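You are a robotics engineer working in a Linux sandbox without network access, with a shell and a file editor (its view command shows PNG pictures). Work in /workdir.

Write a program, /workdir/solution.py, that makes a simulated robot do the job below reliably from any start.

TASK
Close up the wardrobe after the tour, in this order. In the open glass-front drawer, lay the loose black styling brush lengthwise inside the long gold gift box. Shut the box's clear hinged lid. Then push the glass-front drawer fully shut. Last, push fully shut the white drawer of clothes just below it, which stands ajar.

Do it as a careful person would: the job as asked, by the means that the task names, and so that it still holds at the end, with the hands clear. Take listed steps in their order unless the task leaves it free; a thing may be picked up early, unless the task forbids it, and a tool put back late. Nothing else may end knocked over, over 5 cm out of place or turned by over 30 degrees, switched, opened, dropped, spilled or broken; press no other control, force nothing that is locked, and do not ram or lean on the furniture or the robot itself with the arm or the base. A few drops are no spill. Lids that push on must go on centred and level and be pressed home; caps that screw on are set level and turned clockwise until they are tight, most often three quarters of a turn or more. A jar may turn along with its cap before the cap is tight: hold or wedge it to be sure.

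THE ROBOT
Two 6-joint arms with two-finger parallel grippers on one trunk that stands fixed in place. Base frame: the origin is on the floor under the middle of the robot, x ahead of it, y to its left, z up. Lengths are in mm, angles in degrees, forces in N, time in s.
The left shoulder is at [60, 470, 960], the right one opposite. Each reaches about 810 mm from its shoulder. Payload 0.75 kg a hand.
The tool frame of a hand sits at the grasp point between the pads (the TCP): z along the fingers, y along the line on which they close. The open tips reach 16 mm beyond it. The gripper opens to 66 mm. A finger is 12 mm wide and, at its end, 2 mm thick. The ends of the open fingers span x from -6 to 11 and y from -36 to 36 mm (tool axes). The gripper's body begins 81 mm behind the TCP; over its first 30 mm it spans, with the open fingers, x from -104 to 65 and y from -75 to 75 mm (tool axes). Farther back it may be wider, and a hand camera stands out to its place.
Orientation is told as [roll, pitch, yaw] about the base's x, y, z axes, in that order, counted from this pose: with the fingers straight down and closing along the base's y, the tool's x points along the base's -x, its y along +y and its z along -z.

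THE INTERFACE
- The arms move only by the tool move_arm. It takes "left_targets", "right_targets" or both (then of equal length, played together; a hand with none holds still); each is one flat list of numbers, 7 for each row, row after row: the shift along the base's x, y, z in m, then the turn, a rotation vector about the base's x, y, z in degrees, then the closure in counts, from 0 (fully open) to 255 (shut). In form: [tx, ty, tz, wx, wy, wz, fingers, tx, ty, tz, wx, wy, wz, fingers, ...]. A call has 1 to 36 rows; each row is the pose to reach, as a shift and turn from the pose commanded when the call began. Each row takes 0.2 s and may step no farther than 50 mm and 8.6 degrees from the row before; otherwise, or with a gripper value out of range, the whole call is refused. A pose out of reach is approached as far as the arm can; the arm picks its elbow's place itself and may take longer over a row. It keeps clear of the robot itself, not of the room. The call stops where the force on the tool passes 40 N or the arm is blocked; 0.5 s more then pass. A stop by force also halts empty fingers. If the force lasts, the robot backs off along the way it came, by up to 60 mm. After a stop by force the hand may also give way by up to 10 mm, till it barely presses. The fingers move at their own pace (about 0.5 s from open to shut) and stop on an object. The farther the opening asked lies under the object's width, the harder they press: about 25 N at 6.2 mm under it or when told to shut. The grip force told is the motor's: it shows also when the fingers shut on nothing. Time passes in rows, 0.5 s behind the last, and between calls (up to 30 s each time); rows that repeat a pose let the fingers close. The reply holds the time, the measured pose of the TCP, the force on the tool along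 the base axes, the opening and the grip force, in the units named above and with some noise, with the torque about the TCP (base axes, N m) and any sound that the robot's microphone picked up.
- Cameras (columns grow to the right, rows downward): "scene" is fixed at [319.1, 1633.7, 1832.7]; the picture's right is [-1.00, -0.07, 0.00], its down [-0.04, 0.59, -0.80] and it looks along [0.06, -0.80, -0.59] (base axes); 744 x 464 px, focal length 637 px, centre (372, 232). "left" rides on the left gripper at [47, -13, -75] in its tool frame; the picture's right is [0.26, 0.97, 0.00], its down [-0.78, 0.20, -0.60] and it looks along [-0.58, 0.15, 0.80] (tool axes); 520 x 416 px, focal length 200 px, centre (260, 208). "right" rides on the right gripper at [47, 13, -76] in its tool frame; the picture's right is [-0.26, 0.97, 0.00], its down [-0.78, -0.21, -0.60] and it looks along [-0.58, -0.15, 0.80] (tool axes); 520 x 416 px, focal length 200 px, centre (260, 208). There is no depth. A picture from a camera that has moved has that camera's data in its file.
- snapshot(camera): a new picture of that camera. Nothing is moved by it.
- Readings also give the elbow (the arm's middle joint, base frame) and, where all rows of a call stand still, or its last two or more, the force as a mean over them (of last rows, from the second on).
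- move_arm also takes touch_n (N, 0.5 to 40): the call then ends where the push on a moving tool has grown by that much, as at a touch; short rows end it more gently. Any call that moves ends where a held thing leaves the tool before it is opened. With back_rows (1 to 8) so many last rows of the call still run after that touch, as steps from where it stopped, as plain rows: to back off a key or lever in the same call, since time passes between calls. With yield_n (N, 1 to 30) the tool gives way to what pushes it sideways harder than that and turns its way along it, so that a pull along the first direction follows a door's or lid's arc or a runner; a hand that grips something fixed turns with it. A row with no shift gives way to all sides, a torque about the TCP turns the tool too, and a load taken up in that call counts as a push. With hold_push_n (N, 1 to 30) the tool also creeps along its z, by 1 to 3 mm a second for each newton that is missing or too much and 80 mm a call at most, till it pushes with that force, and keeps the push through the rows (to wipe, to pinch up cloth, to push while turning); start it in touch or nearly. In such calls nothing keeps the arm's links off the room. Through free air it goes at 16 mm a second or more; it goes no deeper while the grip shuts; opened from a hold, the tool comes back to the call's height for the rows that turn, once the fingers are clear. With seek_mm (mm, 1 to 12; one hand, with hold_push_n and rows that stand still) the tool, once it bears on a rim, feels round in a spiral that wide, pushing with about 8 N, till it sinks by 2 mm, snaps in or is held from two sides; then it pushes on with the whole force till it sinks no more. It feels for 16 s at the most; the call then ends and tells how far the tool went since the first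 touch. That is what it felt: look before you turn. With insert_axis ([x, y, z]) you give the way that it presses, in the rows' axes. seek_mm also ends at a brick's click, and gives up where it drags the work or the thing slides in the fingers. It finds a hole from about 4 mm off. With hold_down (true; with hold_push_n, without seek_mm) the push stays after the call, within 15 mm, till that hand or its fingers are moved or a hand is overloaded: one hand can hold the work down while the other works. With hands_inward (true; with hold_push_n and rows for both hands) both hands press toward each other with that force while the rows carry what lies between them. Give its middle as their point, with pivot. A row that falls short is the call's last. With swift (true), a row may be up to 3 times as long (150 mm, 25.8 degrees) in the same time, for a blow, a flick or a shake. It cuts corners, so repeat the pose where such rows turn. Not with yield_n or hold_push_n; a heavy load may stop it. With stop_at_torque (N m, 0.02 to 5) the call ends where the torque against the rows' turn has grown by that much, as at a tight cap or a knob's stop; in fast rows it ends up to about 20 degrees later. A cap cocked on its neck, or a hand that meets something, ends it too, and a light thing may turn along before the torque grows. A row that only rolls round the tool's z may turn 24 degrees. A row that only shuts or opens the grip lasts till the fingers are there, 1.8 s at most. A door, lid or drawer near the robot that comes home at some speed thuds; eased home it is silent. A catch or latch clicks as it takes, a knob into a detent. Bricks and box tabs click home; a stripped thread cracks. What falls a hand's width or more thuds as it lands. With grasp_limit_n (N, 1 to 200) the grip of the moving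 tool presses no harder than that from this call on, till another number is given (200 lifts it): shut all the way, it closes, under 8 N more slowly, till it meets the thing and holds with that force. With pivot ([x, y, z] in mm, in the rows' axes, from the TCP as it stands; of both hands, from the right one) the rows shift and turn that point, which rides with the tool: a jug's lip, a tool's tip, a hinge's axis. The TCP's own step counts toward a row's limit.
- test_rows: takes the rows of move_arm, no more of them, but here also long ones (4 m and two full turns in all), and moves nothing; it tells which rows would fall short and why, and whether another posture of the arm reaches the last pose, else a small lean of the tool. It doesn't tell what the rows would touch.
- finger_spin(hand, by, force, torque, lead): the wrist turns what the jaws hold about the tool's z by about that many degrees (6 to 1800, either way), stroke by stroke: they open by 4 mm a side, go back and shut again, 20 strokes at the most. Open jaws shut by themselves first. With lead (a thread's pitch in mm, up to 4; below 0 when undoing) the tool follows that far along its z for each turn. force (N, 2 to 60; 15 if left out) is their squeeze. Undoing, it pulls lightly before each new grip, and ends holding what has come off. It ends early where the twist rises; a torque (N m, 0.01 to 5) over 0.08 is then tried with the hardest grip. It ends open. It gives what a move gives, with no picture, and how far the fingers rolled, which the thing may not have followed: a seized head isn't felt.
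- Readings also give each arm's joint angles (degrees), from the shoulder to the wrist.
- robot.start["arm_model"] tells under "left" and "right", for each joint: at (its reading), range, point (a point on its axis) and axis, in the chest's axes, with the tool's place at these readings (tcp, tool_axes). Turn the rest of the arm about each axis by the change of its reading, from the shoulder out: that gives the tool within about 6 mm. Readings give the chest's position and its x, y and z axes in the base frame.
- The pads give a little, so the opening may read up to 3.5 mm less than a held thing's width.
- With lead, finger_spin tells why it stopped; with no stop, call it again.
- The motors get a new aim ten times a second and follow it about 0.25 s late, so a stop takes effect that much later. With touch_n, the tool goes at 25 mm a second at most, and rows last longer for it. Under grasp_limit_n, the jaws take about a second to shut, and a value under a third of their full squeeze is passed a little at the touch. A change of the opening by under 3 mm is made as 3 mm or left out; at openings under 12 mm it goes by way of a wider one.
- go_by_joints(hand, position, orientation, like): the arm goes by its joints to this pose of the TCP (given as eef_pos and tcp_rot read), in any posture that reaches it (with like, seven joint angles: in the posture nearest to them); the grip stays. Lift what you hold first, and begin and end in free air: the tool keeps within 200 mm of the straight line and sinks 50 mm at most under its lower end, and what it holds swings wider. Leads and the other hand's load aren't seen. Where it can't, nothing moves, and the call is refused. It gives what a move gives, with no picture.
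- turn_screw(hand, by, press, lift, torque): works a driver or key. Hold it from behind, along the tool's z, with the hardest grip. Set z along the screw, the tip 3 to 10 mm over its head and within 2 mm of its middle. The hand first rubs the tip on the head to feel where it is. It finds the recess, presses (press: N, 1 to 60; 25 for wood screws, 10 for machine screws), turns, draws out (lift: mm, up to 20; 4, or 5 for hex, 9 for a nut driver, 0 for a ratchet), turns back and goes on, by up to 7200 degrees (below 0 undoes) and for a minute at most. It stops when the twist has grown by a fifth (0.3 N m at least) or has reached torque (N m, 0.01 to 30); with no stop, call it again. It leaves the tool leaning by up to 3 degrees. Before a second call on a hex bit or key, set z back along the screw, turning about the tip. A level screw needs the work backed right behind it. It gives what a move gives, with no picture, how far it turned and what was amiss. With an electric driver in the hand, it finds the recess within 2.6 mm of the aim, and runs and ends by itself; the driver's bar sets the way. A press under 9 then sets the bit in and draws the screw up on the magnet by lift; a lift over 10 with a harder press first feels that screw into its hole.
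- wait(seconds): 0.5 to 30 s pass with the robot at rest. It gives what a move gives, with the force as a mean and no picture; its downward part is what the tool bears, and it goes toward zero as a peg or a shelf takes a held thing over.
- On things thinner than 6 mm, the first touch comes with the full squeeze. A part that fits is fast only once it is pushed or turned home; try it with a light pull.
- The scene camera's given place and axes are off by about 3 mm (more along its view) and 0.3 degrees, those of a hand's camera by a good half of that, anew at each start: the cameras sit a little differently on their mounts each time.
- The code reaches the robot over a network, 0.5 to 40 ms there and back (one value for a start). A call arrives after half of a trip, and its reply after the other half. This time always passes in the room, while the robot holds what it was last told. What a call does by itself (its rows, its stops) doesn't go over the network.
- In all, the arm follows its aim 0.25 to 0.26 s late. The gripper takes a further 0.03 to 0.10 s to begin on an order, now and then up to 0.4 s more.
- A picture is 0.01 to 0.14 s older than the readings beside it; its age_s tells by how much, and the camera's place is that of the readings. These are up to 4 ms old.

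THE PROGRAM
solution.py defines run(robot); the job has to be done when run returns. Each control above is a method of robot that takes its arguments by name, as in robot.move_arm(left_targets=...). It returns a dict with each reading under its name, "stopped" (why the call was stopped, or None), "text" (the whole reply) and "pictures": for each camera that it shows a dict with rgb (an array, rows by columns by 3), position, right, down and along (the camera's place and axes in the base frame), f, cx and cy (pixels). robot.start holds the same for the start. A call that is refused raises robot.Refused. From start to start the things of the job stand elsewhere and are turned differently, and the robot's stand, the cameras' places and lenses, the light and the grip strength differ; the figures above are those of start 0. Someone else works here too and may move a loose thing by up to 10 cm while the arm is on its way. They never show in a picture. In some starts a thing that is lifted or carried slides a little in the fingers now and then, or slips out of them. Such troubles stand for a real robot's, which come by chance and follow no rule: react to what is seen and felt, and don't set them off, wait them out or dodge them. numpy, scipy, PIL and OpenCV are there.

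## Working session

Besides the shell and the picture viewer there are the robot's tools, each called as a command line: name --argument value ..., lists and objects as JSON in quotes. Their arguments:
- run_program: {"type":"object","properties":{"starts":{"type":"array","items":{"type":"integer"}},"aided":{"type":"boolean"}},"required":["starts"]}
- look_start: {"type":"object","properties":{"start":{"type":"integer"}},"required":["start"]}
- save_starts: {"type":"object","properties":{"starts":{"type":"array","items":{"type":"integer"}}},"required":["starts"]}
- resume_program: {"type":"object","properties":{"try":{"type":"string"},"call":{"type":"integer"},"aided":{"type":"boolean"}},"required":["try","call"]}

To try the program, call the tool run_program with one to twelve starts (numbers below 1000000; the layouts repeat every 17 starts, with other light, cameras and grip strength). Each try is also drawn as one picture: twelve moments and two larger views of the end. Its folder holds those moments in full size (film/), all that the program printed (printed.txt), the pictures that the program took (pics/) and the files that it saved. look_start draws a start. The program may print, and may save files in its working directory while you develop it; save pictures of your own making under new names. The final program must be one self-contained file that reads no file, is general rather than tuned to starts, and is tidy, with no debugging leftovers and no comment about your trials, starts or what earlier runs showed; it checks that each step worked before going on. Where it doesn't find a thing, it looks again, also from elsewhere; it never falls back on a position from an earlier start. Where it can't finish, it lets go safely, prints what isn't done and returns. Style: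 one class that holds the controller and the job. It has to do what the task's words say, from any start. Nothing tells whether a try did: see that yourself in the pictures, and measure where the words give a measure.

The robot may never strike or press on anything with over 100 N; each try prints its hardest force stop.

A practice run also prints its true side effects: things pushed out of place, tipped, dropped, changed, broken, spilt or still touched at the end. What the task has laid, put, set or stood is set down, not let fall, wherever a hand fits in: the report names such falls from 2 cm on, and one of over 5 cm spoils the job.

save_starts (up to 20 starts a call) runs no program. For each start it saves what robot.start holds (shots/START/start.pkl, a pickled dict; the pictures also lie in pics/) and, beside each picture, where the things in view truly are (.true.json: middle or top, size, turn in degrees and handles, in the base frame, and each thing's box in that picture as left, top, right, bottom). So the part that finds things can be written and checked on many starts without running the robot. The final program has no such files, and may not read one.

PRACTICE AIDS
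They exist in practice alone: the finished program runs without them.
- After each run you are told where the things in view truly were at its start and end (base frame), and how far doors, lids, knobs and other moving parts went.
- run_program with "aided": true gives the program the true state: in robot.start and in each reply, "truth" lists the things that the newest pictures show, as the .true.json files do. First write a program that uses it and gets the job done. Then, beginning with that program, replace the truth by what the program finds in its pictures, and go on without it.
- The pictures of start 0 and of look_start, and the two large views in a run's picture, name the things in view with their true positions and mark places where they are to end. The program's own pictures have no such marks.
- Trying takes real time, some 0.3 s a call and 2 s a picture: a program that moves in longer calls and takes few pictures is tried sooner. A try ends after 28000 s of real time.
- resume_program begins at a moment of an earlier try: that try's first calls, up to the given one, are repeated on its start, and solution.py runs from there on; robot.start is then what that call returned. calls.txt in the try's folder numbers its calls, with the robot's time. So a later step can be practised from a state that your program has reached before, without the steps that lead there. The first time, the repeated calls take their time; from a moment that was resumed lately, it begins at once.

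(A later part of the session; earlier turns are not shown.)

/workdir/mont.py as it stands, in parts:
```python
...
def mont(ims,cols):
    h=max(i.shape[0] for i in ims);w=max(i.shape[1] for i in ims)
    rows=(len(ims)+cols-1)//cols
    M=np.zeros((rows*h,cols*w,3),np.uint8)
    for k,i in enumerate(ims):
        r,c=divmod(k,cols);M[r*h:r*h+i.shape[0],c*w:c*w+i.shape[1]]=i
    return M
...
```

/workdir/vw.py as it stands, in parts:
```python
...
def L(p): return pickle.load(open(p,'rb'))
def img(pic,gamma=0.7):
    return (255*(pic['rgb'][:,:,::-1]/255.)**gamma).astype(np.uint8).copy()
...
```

```bash
cd /workdir; ls; ls runs; cat lib0.py; cat kin.py; cat lib1.py; cat exp6.py
```

```text
an1.py
exp1.py
exp2.py
exp3.py
exp4.py
exp5.py
exp6.py
geo.py
kin.py
lib0.py
lib1.py
mont.py
pics
runs
shots
solution.py
start0
summ.py
view
vw.py
zoom.py
002_start1
003_start14
004_start14
005_start11
005_start14
005_start3
005_start5
006_start12
006_start3
006_start7
007_start12
007_start5
import numpy as np, pickle, json
from scipy.spatial.transform import Rotation as Rot
R0=np.diag([-1.,1,-1])
def rpy2R(r): return Rot.from_euler('xyz',r,degrees=True).as_matrix()@R0
def R2rpy(R): return Rot.from_matrix(R@R0).as_euler('xyz',degrees=True)
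def rv(v): return Rot.from_rotvec(np.asarray(v,float),degrees=True).as_matrix()
def Rz(a): return rv([0,0,a])
def Rx(a): return rv([a,0,0])
def Ry(a): return rv([0,a,0])
class X:
    def __init__(s,robot):
        s.r=robot; s.last=robot.start; s.g={'left':0,'right':0}; s.n=0; s.T={}
        s.upd(robot.start)
    def upd(s,rep):
        if 'left_eef_pos' in rep: s.last=rep
        tr=rep.get('truth')
        if tr:
            if isinstance(tr,dict): tr=tr.get('things',[])
            for t in tr: s.T[t['name']]=t
    def pose(s,h): return np.array(s.last[h+'_eef_pos']),rpy2R(s.last[h+'_tcp_rot'])
    def log(s,tag,h,rep):
        print(tag,h,'t',rep.get('time'),'pos',rep[h+'_eef_pos'],'rot',rep[h+'_tcp_rot'],'F',rep[h+'_contact_force'],'w',rep[h+'_width'],rep[h+'_gripper_force'],'q',rep[h+'_joint angles'],'STOP' if rep['stopped'] else '',rep['stopped'] or '', [l for l in rep['text'].split('\n') if 'sound' in l.lower()] or '')
    def move(s,h,p=None,R=None,g=None,step=40,rstep=7.5,hold=0,tag='',**kw):
        p0,Ra=s.pose(h)
        d=np.zeros(3) if p is None else np.array(p)-p0
        w=np.zeros(3) if R is None else Rot.from_matrix(R@Ra.T).as_rotvec(degrees=True)
        return s.rel(h,d,w,g,step,rstep,hold,tag,**kw)
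    def rel(s,h,d,w=(0,0,0),g=None,step=40,rstep=7.5,hold=0,tag='',**kw):
        d=np.array(d,float);w=np.array(w,float)
        if g is not None: s.g[h]=g
        n=int(max(1,np.ceil(np.linalg.norm(d)/step),np.ceil(np.linalg.norm(w)/rstep)))
        rows=[]
        for i in list(range(1,n+1))+[n]*hold: rows+=[*(d*i/n/1000),*(w*i/n),s.g[h]]
        rep=s.r.move_arm(**{h+'_targets':[float(x) for x in rows]},**kw); s.upd(rep); s.log(tag or 'mv',h,rep); return rep
    def goto(s,h,p,R,g=None,**kw):
        s.move(h,p,R,g,**kw); return s.move(h,p,R,g,tag='fix')
    def snap(s,cam,name):
        rep=s.r.snapshot(camera=cam); s.upd(rep)
        pickle.dump({'pic':dict(rep['pictures'][cam]),'read':{k:v for k,v in s.last.items() if k not in('pictures','truth')},'truth':rep.get('truth'),'T':s.T},open(name+'_'+cam+'.pkl','wb'))
        return rep['pictures'][cam]
    def frame(s):
        t=s.T['glass-front drawer']; o=np.array(t['handles'][0]); c=np.array(t['centre'])
        a=np.degrees(np.arctan2(*(c-o)[1::-1])); o[2]=0
        return o,a
import numpy as np
from lib0 import *
J6=[0,1,3,4,5,6]
class Arm:
    def __init__(s,m,chest=(0,0,960.)):
        s.q0=np.array(m['at'])[J6];s.pt=np.array(m['point'])[J6]+chest;a=np.array(m['axis'])[J6];s.ax=a/np.linalg.norm(a,axis=1)[:,None]
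        s.tcp=np.array(m['tcp'])+chest;s.R=Rot.from_matrix(np.array(m['tool_axes']).T).as_matrix();s.rng=np.array(m['range'])[J6]
    def fk(s,q):
        R=np.eye(3);t=np.zeros(3);A=[];P=[]
        for i in range(6):
            A.append(R@s.ax[i]);P.append(R@s.pt[i]+t)
            Ri=rv(s.ax[i]*(q[i]-s.q0[i]));t=t+R@(s.pt[i]-Ri@s.pt[i]);R=R@Ri
        p=R@s.tcp+t;A=np.array(A);P=np.array(P)
        return p,R@s.R,np.r_[np.cross(A,p-P).T*np.pi/180,A.T]
    def ik(s,p,R,q):
        q=np.array(q,float)
        for i in range(30):
            p1,R1,J=s.fk(q);e=np.r_[p-p1,Rot.from_matrix(R@R1.T).as_rotvec(degrees=True)]
            if np.abs(e).max()<1e-3:break
            d=np.linalg.solve(J.T@J+1e-4*np.eye(6),J.T@e);q+=d*min(1,20/np.abs(d).max())
        return q
DEAD=np.array([.17,.95,.52,.23,.27,.17])
class Y(X):
    def __init__(s,robot):
        super().__init__(robot)
        s.A={h:Arm(robot.start['arm_model'][h],np.array(robot.start['chest position'])) for h in('left','right')}
        s.sl={h:np.zeros(6) for h in s.A}
    def log(s,tag,h,rep):
        if rep['stopped'] or tag.startswith('!'):
            print(tag,h[0],'t',rep.get('time'),rep[h+'_eef_pos'],rep[h+'_tcp_rot'],'F',rep[h+'_contact_force'],'w',rep[h+'_width'],(rep['stopped'] or '')[:70], [l for l in rep['text'].split('\n') if l.split(':')[0] not in s.keys] or '')
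    def q(s,h):
        p,R=s.pose(h);return s.A[h].ik(p,R,np.array(s.last[h+'_joint angles'])[J6])
    def move(s,h,p=None,R=None,g=None,step=35,rstep=6.5,hold=0,tag='',**kw):
        s.keys={l.split(':')[0] for l in s.r.start['text'].split('\n')}|{"right joints allow a turn about the tool's z of","left joints allow a turn about the tool's z of"}
        A=s.A[h];p0,Ra=s.pose(h);q0=s.q(h)
        if g is not None: s.g[h]=g
        d=np.zeros(3) if p is None else np.array(p)-p0
        w=np.zeros(3) if R is None else Rot.from_matrix(R@Ra.T).as_rotvec(degrees=True)
        n=int(max(1,np.ceil(np.linalg.norm(d)/step),np.ceil(np.linalg.norm(w)/rstep)))
        sl=s.sl[h].copy();qc0=q0+sl;pc,Rc,_=A.fk(qc0);q=q0;P=[(pc,Rc)]
        for i in range(1,n+1):
            q1=A.ik(p0+d*i/n,rv(w*i/n)@Ra,q);sl=np.clip(sl+(q1-q)*12,-DEAD,DEAD);q=q1
            p1,R1,_=A.fk(q+sl);pp,Rp=P[-1];ww=Rot.from_matrix(R1@Rp.T).as_rotvec(degrees=True)
            m=int(max(1,np.ceil(np.linalg.norm(p1-pp)/48),np.ceil(np.linalg.norm(ww)/8.3)))
            P+=[(pp+(p1-pp)*k/m,rv(ww*k/m)@Rp) for k in range(1,m+1)]
        rows=[]
        for p1,R1 in P[1:]+[P[-1]]*hold: rows+=[*((p1-pc)/1000),*Rot.from_matrix(R1@Rc.T).as_rotvec(degrees=True),s.g[h]]
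        rep=s.r.move_arm(**{h+'_targets':[float(x) for x in rows]},**kw); s.upd(rep); s.log(tag or 'mv',h,rep)
        qn=s.q(h)
        if rep['stopped']: s.sl[h]=np.zeros(6)
        else: s.sl[h]=np.where(np.abs(qn-q0)>0.4,sl,np.clip(q+sl-qn,-DEAD,DEAD))
        return rep
    def rel(s,h,d,w=(0,0,0),g=None,**kw):
        p,R=s.pose(h);return s.move(h,p+d,rv(w)@R,g,**kw)
    def goto(s,h,p,R,g=None,tol=1.5,**kw):
        E=[]
        for i in range(4):
            rep=s.move(h,p,R,g,**kw);e=s.pose(h)[0]-p;E.append(np.round(e,1).tolist())
            if np.linalg.norm(e)<tol or rep['stopped']:break
        if tol<2: print('goto',E)
        return rep
    def say(s,*names):
        for n in names:
            t=s.T[n];print('  T',n,t['centre'],t.get('yaw',''),t.get('tilt',''),t.get('now',''))
def G(w): return (66-w)/66*255
def run(robot):
    x=Y(robot);o,a=x.frame()
    D=lambda u,v,z: o+Rz(a)@np.array([u,v,z],float)
    c=np.array(x.T['gift box']['centre']);B=lambda u,v,z: np.r_[c[:2],0]+Rz(a)@np.array([u,v,z],float)
    x.move('left',[330,400,1050],R0)
    R=Rz(a)@Ry(-4)@R0;h='right'
    x.goto(h,B(20,0,900),R,tol=5);x.snap(h,'a')
    x.goto(h,B(20,0,790),R);x.snap(h,'b')
    x.goto(h,B(20,0,748),R,step=15)
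    x.move(h,B(37+32,0,748),R,step=8,tag='!push');x.snap(h,'c');x.snap('scene','c');x.say('gift box','gift box lid')
    x.move(h,B(50,0,760),R);x.move(h,B(50,0,920),R);x.move(h,[300,-400,1000],R0)
    x.snap('scene','d');x.say('gift box','gift box lid')
    h='left';t=x.T['styling brush'];b=np.array(t['centre']);yaw=t['yaw'];e=Rz(yaw)@[1,0,0]
    far=e[1]>0;ab=yaw-90 if far else yaw+90
    phi,side={277:(29,-90),210:(23,90),362:(5,90)}[round(b[1])]
    rel=Rx(-phi)@Rz(side)@R0;R=Rz(ab)@rel
    g=b-18*e
    x.goto(h,[g[0],g[1],900],R,g=0,tol=5);x.snap(h,'e')
    x.goto(h,[g[0],g[1],755],R);x.snap(h,'f')
    x.goto(h,[g[0],g[1],719],R,step=15)
    x.move(h,g=255,hold=3,tag='!grip');x.snap(h,'g')
    x.rel(h,[0,0,85],step=20,tag='!lift');x.snap(h,'h');x.snap('scene','h');x.say('styling brush')
    c=np.array(x.T['gift box']['centre']);a2=x.T['gift box']['yaw']+90;B=lambda u,v,z: np.r_[c[:2],0]+Rz(a2)@np.array([u,v,z],float)
    l=-18 if far else 18;R=Rz(a2)@rel
    x.move(h,B(0,l+260,870),R,step=25)
    x.goto(h,B(0,l,870),R,step=25);x.snap(h,'i');x.snap('scene','i');x.say('styling brush','gift box')
    x.goto(h,B(0,l,795),R,step=20);x.snap(h,'j');x.snap('scene','j');x.say('styling brush','gift box','gift box lid')
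    x.goto(h,B(0,l,760),R,step=12,tag='!down')
    x.move(h,B(0,l,715),R,step=10,touch_n=5,tag='!touch');x.snap(h,'k');x.snap('scene','k');x.say('styling brush','gift box','gift box lid')
    x.rel(h,[0,0,7],tag='!back');x.move(h,g=G(x.last['left_width']+5),hold=2,tag='!open');x.snap(h,'l');x.say('styling brush','gift box','gift box lid')
    x.rel(h,[0,0,130],step=20,g=x.g[h]);x.move(h,g=0);x.snap(h,'m');x.say('styling brush','gift box','gift box lid')
    x.move(h,[330,400,1000],R0)
    h='right';c=np.array(x.T['gift box']['centre']);R=Rz(a2)@R0
    x.goto(h,B(120,0,900),R,g=G(30),tol=5);x.snap(h,'n')
    x.goto(h,B(120,0,825),R,tol=3)
    for u,z in [(75,825),(40,825),(15,815)]:
        x.move(h,B(u,0,z),R,step=10,tag='!lid');x.snap('scene','o%d'%u);x.say('gift box','gift box lid')
    x.move(h,B(15,0,900),R);x.snap(h,'p');x.say('gift box','gift box lid')
```

```bash
cd /workdir; cat vw.py geo.py mont.py; ls runs/007_start12 runs/007_start12/*/; cat runs/007_start12/printed.txt | cut -c1-260
```

```text
import pickle,numpy as np,cv2
from mont import mont
from lib0 import *
def L(p): return pickle.load(open(p,'rb'))
def img(pic,gamma=0.7):
    return (255*(pic['rgb'][:,:,::-1]/255.)**gamma).astype(np.uint8).copy()
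def proj(pic,P):
    d=np.atleast_2d(P)-pic['position']; z=d@pic['along']
    return np.c_[pic['cx']+pic['f']*(d@pic['right'])/z,pic['cy']+pic['f']*(d@pic['down'])/z]
def up(im,k): return cv2.resize(im,None,fx=k,fy=k,interpolation=cv2.INTER_CUBIC)
def line(im,pic,A,B,k=1,col=(0,255,0),off=(0,0)):
    P=np.linspace(np.array(A,float),np.array(B,float),30); P=P[(P-pic['position'])@pic['along']>5]
    if len(P)<2: return
    q=(proj(pic,P)-off)*k-0.5
    cv2.polylines(im,[np.round(np.clip(q,-1e5,1e5)*16).astype(np.int32)],False,col,1,cv2.LINE_AA,4)
def box(im,pic,c,size,yaw,k=1,col=(0,255,0),off=(0,0)):
    R=Rz(yaw) if np.isscalar(yaw) else yaw
    C=[np.array(c)+R@(np.array([i,j,l])*np.array(size)/2) for i in(-1,1) for j in(-1,1) for l in(-1,1)]
    for a in range(8):
        for b in (1,2,4):
            if not a&b: line(im,pic,C[a],C[a|b],k,col,off)
def rect(pic,o,yaw,z,xr,yr,res,gamma=0.7):
    xs=np.arange(xr[0],xr[1],res);ys=np.arange(yr[1],yr[0],-res)
    Xg,Yg=np.meshgrid(xs,ys);P=np.stack([Xg,Yg,0*Xg],-1).reshape(-1,3)@Rz(yaw).T+[o[0],o[1],z]
    q=proj(pic,P).reshape(*Xg.shape,2).astype(np.float32)-0.5
    return cv2.remap(img(pic,gamma),q[...,0],q[...,1],cv2.INTER_CUBIC)
from vw import *
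import json
def start(s):
    d=L(f'shots/{s}/start.pkl');T={}
    for c in ['scene','left','right']:
        for t in json.load(open(f'shots/{s}/pics/000_{c}.true.json'))['things']: T[t['name']]=t
    return d,T
def frame(T):
    t=T['glass-front drawer']; o=np.array(t['handles'][0]); c=np.array(t['centre'])
    a=np.degrees(np.arctan2(*(c-o)[1::-1])); o[2]=0
    if 'mascara tube' in T and 0: pass
    return o,a
import pickle,sys,numpy as np,cv2
def mont(ims,cols):
    h=max(i.shape[0] for i in ims);w=max(i.shape[1] for i in ims)
    rows=(len(ims)+cols-1)//cols
    M=np.zeros((rows*h,cols*w,3),np.uint8)
    for k,i in enumerate(ims):
        r,c=divmod(k,cols);M[r*h:r*h+i.shape[0],c*w:c*w+i.shape[1]]=i
    return M
if __name__=='__main__':
    for cam in ['scene','left','right']:
        for g,ss in enumerate([range(0,6),range(6,12),range(12,17)]):
            ims=[]
            for s in ss:
                d=pickle.load(open(f'shots/{s}/start.pkl','rb'))
                im=d['pictures'][cam]['rgb'][:,:,::-1].copy()
                cv2.putText(im,str(s),(5,20),0,0.7,(0,255,255),2)
                ims.append(im)
            cv2.imwrite(f'view/{cam}{g}.png',mont(ims,2 if cam=='scene' else 3))
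runs/007_start12:
a_right.pkl
b_right.pkl
c_right.pkl
c_scene.pkl
calls.txt
d_scene.pkl
e_left.pkl
f_left.pkl
film
film.png
g_left.pkl
h_left.pkl
h_scene.pkl
i_left.pkl
i_scene.pkl
j_left.pkl
j_scene.pkl
k_left.pkl
k_scene.pkl
l_left.pkl
m_left.pkl
n_right.pkl
o15_scene.pkl
o40_scene.pkl
o75_scene.pkl
p_right.pkl
pics
printed.txt
solution.py

runs/007_start12/film/:
00_0s.png
01_12s.png
02_12s.png
03_22s.png
04_29s.png
05_36s.png
06_36s.png
07_43s.png
08_52s.png
09_60s.png
10_61s.png
11_64s.png

runs/007_start12/pics/:
000_left.json
000_left.png
000_right.json
000_right.png
000_scene.json
000_scene.png
004_right.json
004_right.png
008_right.json
008_right.png
015_right.json
015_right.png
016_scene.json
016_scene.png
020_scene.json
020_scene.png
023_left.json
023_left.png
029_left.json
029_left.png
035_left.json
035_left.png
037_left.json
037_left.png
038_scene.json
038_scene.png
043_left.json
043_left.png
044_scene.json
044_scene.png
049_left.json
049_left.png
050_scene.json
050_scene.png
054_left.json
054_left.png
055_scene.json
055_scene.png
058_left.json
058_left.png
061_left.json
061_left.png
067_right.json
067_right.png
072_scene.json
072_scene.png
074_scene.json
074_scene.png
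076_scene.json
076_scene.png
078_right.json
078_right.png
goto [[-2.4, -2.8, 1.9], [0.6, 0.6, 0.6]]
goto [[-1.6, -1.8, 0.4], [1.4, 1.3, -0.6], [-0.9, -0.0, -1.7], [-0.3, 0.1, -0.1]]
!push r t 11.9 [393.4, -125.4, 748.5] [0.1, -3.9, 2.4] F [-11.7, -11.3, 2.7] w 66.0  
  T gift box [352.0, -128.0, 729.0] -90.0 17 
  T gift box lid [447.0, -129.0, 772.0]   130.0
  T gift box [346.0, -128.0, 717.0] -90.0 0 
  T gift box lid [424.0, -130.0, 786.0]   130.0
goto [[-2.7, -0.1, 0.8], [-0.8, 1.0, -2.5], [1.4, -0.6, 1.8], [-2.9, 0.6, -0.3]]
goto [[2.0, -0.1, 0.2], [-2.3, 0.4, -1.8], [0.0, -1.3, 0.2]]
!grip l t 28.6 [361.1, 258.3, 719.6] [-0.2, -29.1, -75.4] F [-3.7, 0.0, -2.2] w 54.1  ['left_mean force: [-2.71, 0.13, -3.2]', 'right_mean force: [6.5, 3.03, -0.58]']
!lift l t 30.2 [363.0, 258.7, 804.2] [-0.1, -29.4, -75.6] F [-2.5, -1.0, -10.1] w 54.1  
  T styling brush [345.0, 269.0, 788.0] 112.0 1 
mv l t 36.0 [344.9, -145.2, 854.6] [-0.6, -28.0, -90.0] F [-7.0, 11.6, 1.9] w 54.1 stopped in row 1 (left hand): the force on the tool passed its limit a ['stops so far: 1, the hardest at 40 N', 'stopped in row 1 (left hand): the force on the tool passed its l
goto [[2.1, 0.4, -11.4], [-1.1, 0.8, -15.4]]
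  T styling brush [337.0, -137.0, 836.0] 102.0 4 
  T gift box [346.0, -128.0, 717.0] -90.0 0 
goto [[-1.4, 5.3, -11.9], [3.3, -5.9, 15.2], [-0.6, 1.8, -6.9], [-1.4, 1.8, -7.3]]
  T styling brush [335.0, -135.0, 770.0] 101.0 4 
  T gift box [346.0, -128.0, 717.0] -90.0 0 
  T gift box lid [424.0, -130.0, 786.0]   130.0
!down l t 40.9 [348.0, -151.2, 780.3] [0.3, -30.7, -90.0] F [-7.4, 13.2, 12.8] w 54.1  ['stops so far: 1, the hardest at 40 N']
!down l t 42.3 [348.5, -151.0, 780.6] [0.2, -31.0, -89.5] F [-8.3, 14.3, 2.0] w 54.1 stopped in row 2 (left hand): the force on the tool passed its limit a ['stops so far: 2, the hardest at 40 N', 'stopped in row 2 (left hand): the force on the tool passed its
goto [[2.0, -5.2, 20.3], [2.5, -5.0, 20.6]]
!touch l t 43.2 [348.9, -151.6, 781.1] [0.3, -31.1, -89.5] F [6.1, -11.0, -1.1] w 54.1 stopped in row 1 (left hand): the force on the tool changed by as much ['stops so far: 2, the hardest at 40 N', "stopped in row 1 (left hand): the force on the tool changed 
  T styling brush [338.0, -144.0, 762.0] 101.0 5 
  T gift box [346.0, -128.0, 717.0] -90.0 0 
  T gift box lid [424.0, -130.0, 786.0]   130.0
!back l t 44.1 [347.2, -148.5, 782.1] [-0.3, -30.0, -89.3] F [-8.5, 14.0, -4.9] w 54.1  ['stops so far: 2, the hardest at 40 N']
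!open l t 45.2 [348.5, -148.6, 782.5] [-0.1, -30.1, -89.2] F [8.8, -14.4, -4.3] w 59.3  ['left_mean force: [4.2, -7.45, -4.14]', 'right_mean force: [-0.57, 0.6, 0.16]', 'stops so far: 2, the hardest at 40 N']
  T styling brush [335.0, -138.0, 725.0] 101.0 0 
  T gift box [347.0, -129.0, 717.0] -90.0 0 
  T gift box lid [424.0, -131.0, 786.0]   130.0
  T styling brush [335.0, -138.0, 725.0] 101.0 0 
  T gift box [347.0, -129.0, 717.0] -90.0 0 
  T gift box lid [424.0, -131.0, 786.0]   130.0
!lid r t 60.0 [421.3, -129.4, 822.1] [-0.1, 0.0, 0.0] F [13.3, 11.7, -5.1] w 29.9  ['stops so far: 2, the hardest at 40 N']
  T gift box [326.0, -128.0, 717.0] -91.0 0 
  T gift box lid [390.0, -130.0, 794.0]   111.2
!lid r t 61.4 [386.3, -129.3, 827.2] [-0.1, 0.1, -0.1] F [14.2, 14.0, -4.2] w 29.9  ['stops so far: 2, the hardest at 40 N']
  T gift box [326.0, -128.0, 717.0] -91.0 0 
  T gift box lid [372.0, -130.0, 797.0]   89.2
!lid r t 62.6 [362.6, -128.9, 816.8] [-0.1, 0.0, -0.1] F [11.8, 13.4, -5.4] w 29.9  ['stops so far: 2, the hardest at 40 N']
  T gift box [326.0, -128.0, 717.0] -91.0 0 
  T gift box lid [355.0, -130.0, 793.0]   68.2
  T gift box [326.0, -128.0, 717.0] -91.0 0 
  T gift box lid [355.0, -130.0, 793.0]   67.8
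```

View /workdir/runs/007_start12/film.png

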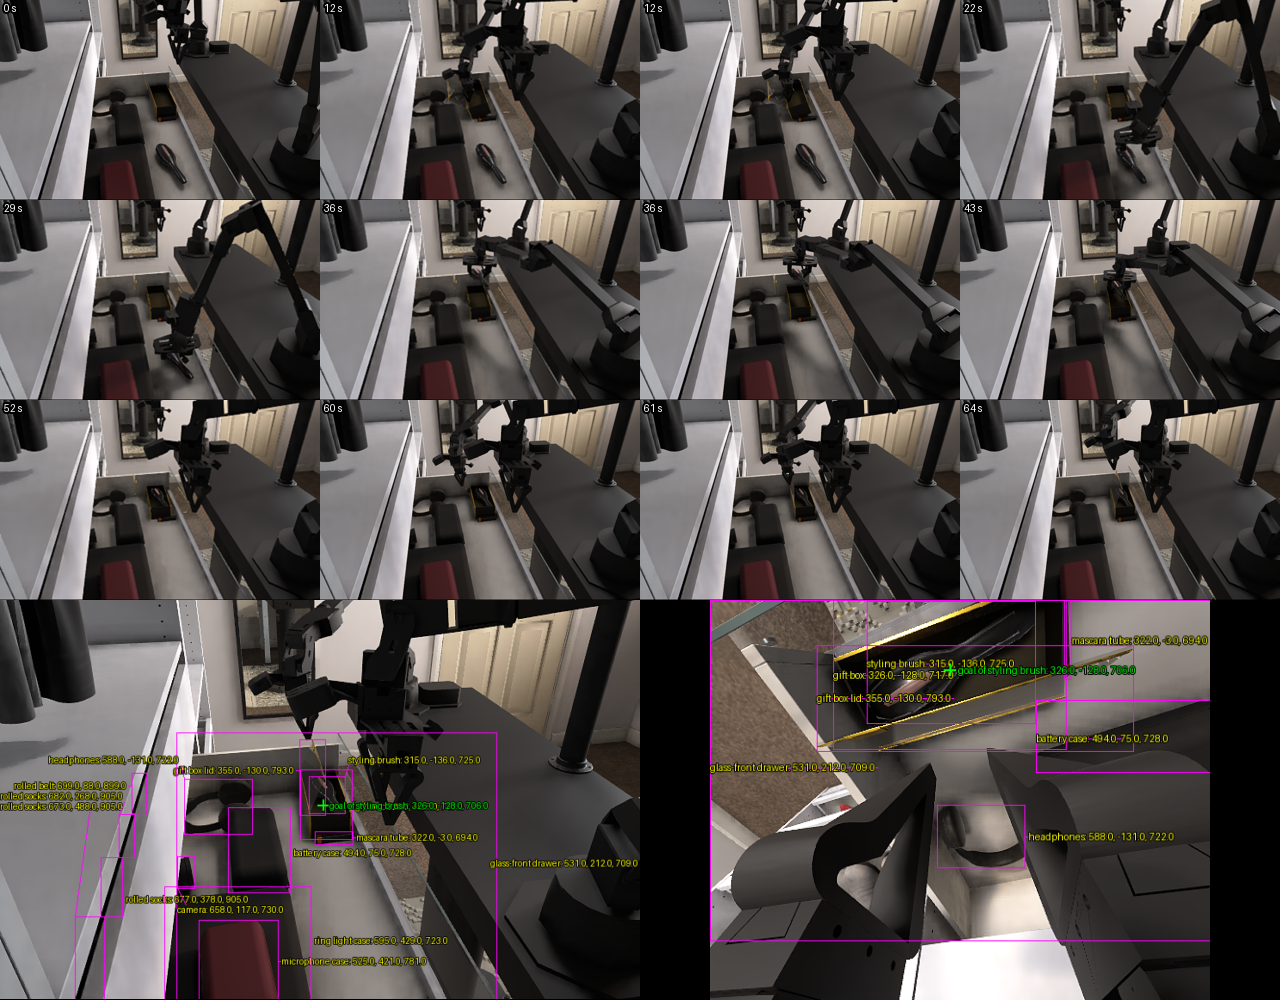

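```bash
cd /workdir; cat runs/007_start5/printed.txt | cut -c1-200; python3 -c "
from vw import *
for s in (12,5):
    ims=[]
    for n in ['a_right','b_right','c_right','e_left','f_left','g_left','i_left','j_left','k_left','m_left','n_right','p_right']:
        d=L(f'runs/007_start{s}/{n}.pkl');im=img(d['pic']);cv2.putText(im,n,(5,20),0,0.7,(0,255,255),2);ims.append(im)
    cv2.imwrite(f'view/m{s}.png',mont(ims,4))
"
```

```text
goto [[-2.5, -3.9, -1.8], [1.9, 2.6, 0.9], [-0.9, -1.6, -4.3], [-0.5, 0.5, 0.6]]
goto [[1.1, 0.6, 5.8], [-0.2, 0.2, -1.7], [0.4, 0.6, -1.5], [-1.8, -2.0, -1.8]]
!push r t 12.8 [398.1, -134.4, 749.8] [0.6, -4.3, 2.4] F [-11.2, -11.5, 3.8] w 65.9  
  T gift box [376.0, -146.0, 717.0] -85.0 0 
  T gift box lid [454.0, -140.0, 786.0]   130.0
  T gift box [376.0, -146.0, 717.0] -85.0 0 
  T gift box lid [454.0, -140.0, 786.0]   130.0
goto [[-2.5, -0.3, 2.2], [0.3, -1.5, -0.8], [0.5, -1.2, -0.7]]
goto [[-2.5, 2.1, -1.5], [0.9, 0.6, -0.9]]
!grip l t 27.5 [375.5, 227.8, 718.6] [0.4, 22.8, 91.0] F [-7.2, 4.9, 8.6] w 48.3  ['left_mean force: [-8.66, 5.0, 8.09]', 'right_mean force: [11.97, 4.67, 1.49]']
!lift l t 29.2 [374.8, 227.5, 799.3] [1.4, 22.4, 91.2] F [1.6, -2.2, -10.6] w 48.3  
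  T styling brush [373.0, 213.0, 785.0] -90.0 1 
mv l t 36.1 [368.6, -113.8, 854.8] [0.1, 21.8, 94.9] F [-18.4, 31.1, -2.7] w 48.3 stopped in row 1 (left hand): the force on the tool passed its limit a ['stops so far: 1, the hardest at 40 N', 'stopp
goto [[-5.2, 13.5, -10.0], [-5.5, 10.7, -3.3], [-3.8, 11.3, -5.4], [-5.8, 14.3, -15.2]]
  T styling brush [371.0, -122.0, 840.0] -85.0 4 
  T gift box [376.0, -146.0, 717.0] -85.0 0 
mv l t 39.9 [371.5, -125.9, 792.6] [0.1, 23.1, 95.2] F [10.1, -16.5, -0.9] w 48.3 stopped in row 1 (left hand): the force on the tool passed its limit a ['left hand out of reach, approached as far as 
goto [[-3.4, 1.5, -0.5], [-3.2, 2.7, -5.7], [-3.3, 2.6, -3.4], [-2.9, 2.2, -2.4]]
  T styling brush [373.0, -134.0, 778.0] -85.0 2 
  T gift box [376.0, -146.0, 717.0] -85.0 0 
  T gift box lid [454.0, -140.0, 786.0]   130.0
!down l t 41.1 [372.3, -125.5, 778.9] [-0.3, 23.6, 94.9] F [-16.9, 25.7, 3.4] w 48.3  ['left hand out of reach, approached as far as the arm can: row 3 (row 3: joint 2 at its end (1 is at the shoulder
!down l t 41.8 [372.0, -125.0, 774.8] [-0.3, 23.5, 94.9] F [3.3, -6.4, 4.1] w 48.3  ['left hand out of reach, approached as far as the arm can: row 1 (row 1: joint 2 at its end (1 is at the shoulder);
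!down l t 42.8 [372.1, -125.1, 769.5] [-0.4, 23.7, 94.8] F [2.8, -4.4, 3.4] w 48.3  ['left hand out of reach, approached as far as the arm can: row 2 (row 2: joint 2 at its end (1 is at the shoulder);
!down l t 43.5 [371.1, -123.5, 763.7] [-0.2, 23.5, 94.8] F [5.2, -9.8, 1.6] w 48.3  ['left hand out of reach, approached as far as the arm can: row 1 (row 1: joint 2 at its end (1 is at the shoulder);
goto [[-2.1, 2.6, 18.9], [-2.4, 3.1, 14.8], [-2.3, 3.0, 9.5], [-3.3, 4.6, 3.7]]
!touch l t 45.0 [370.6, -121.8, 753.7] [-0.3, 23.5, 94.9] F [11.5, -18.0, -2.4] w 48.2 stopped in row 3 (left hand): the force on the tool changed by as much ['left hand out of reach, approached as fa
  T styling brush [372.0, -130.0, 737.0] -85.0 10 
  T gift box [375.0, -143.0, 717.0] -85.0 0 
  T gift box lid [453.0, -137.0, 786.0]   130.0
!back l t 45.9 [368.8, -118.9, 752.7] [0.1, 22.6, 94.9] F [10.2, -18.5, -8.7] w 48.2  ['stops so far: 2, the hardest at 40 N']
!open l t 47.4 [368.2, -118.0, 752.5] [0.3, 22.3, 94.9] F [6.1, -9.7, -9.6] w 53.1  ['left_mean force: [7.2, -12.57, -8.71]', 'right_mean force: [-1.51, -0.27, -1.57]', 'stops so far: 2, the hardest a
  T styling brush [374.0, -135.0, 725.0] -85.0 0 
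  T gift box [375.0, -141.0, 717.0] -85.0 0 
  T gift box lid [452.0, -135.0, 786.0]   130.0
  T styling brush [374.0, -135.0, 725.0] -85.0 0 
  T gift box [375.0, -141.0, 717.0] -85.0 0 
  T gift box lid [452.0, -135.0, 786.0]   130.0
!lid r t 62.2 [453.2, -136.3, 827.7] [-0.3, -0.4, 4.9] F [17.7, 14.0, -1.5] w 30.1  ['stops so far: 2, the hardest at 40 N']
  T gift box [345.0, -145.0, 717.0] -86.0 0 
  T gift box lid [417.0, -141.0, 790.0]   121.7
!lid r t 63.6 [411.2, -135.0, 818.5] [-0.2, 0.6, 5.2] F [15.2, 13.5, -4.7] w 30.1  ['stops so far: 2, the hardest at 40 N']
  T gift box [345.0, -145.0, 717.0] -86.0 0 
  T gift box lid [393.0, -143.0, 797.0]   91.5
!lid r t 64.8 [391.0, -139.8, 816.8] [-0.2, 0.1, 5.1] F [14.5, 13.5, -5.1] w 30.1  ['stops so far: 2, the hardest at 40 N']
  T gift box [345.0, -145.0, 717.0] -86.0 0 
  T gift box lid [382.0, -144.0, 796.0]   78.8
  T gift box [345.0, -145.0, 717.0] -86.0 0 
  T gift box lid [382.0, -144.0, 796.0]   78.7
```

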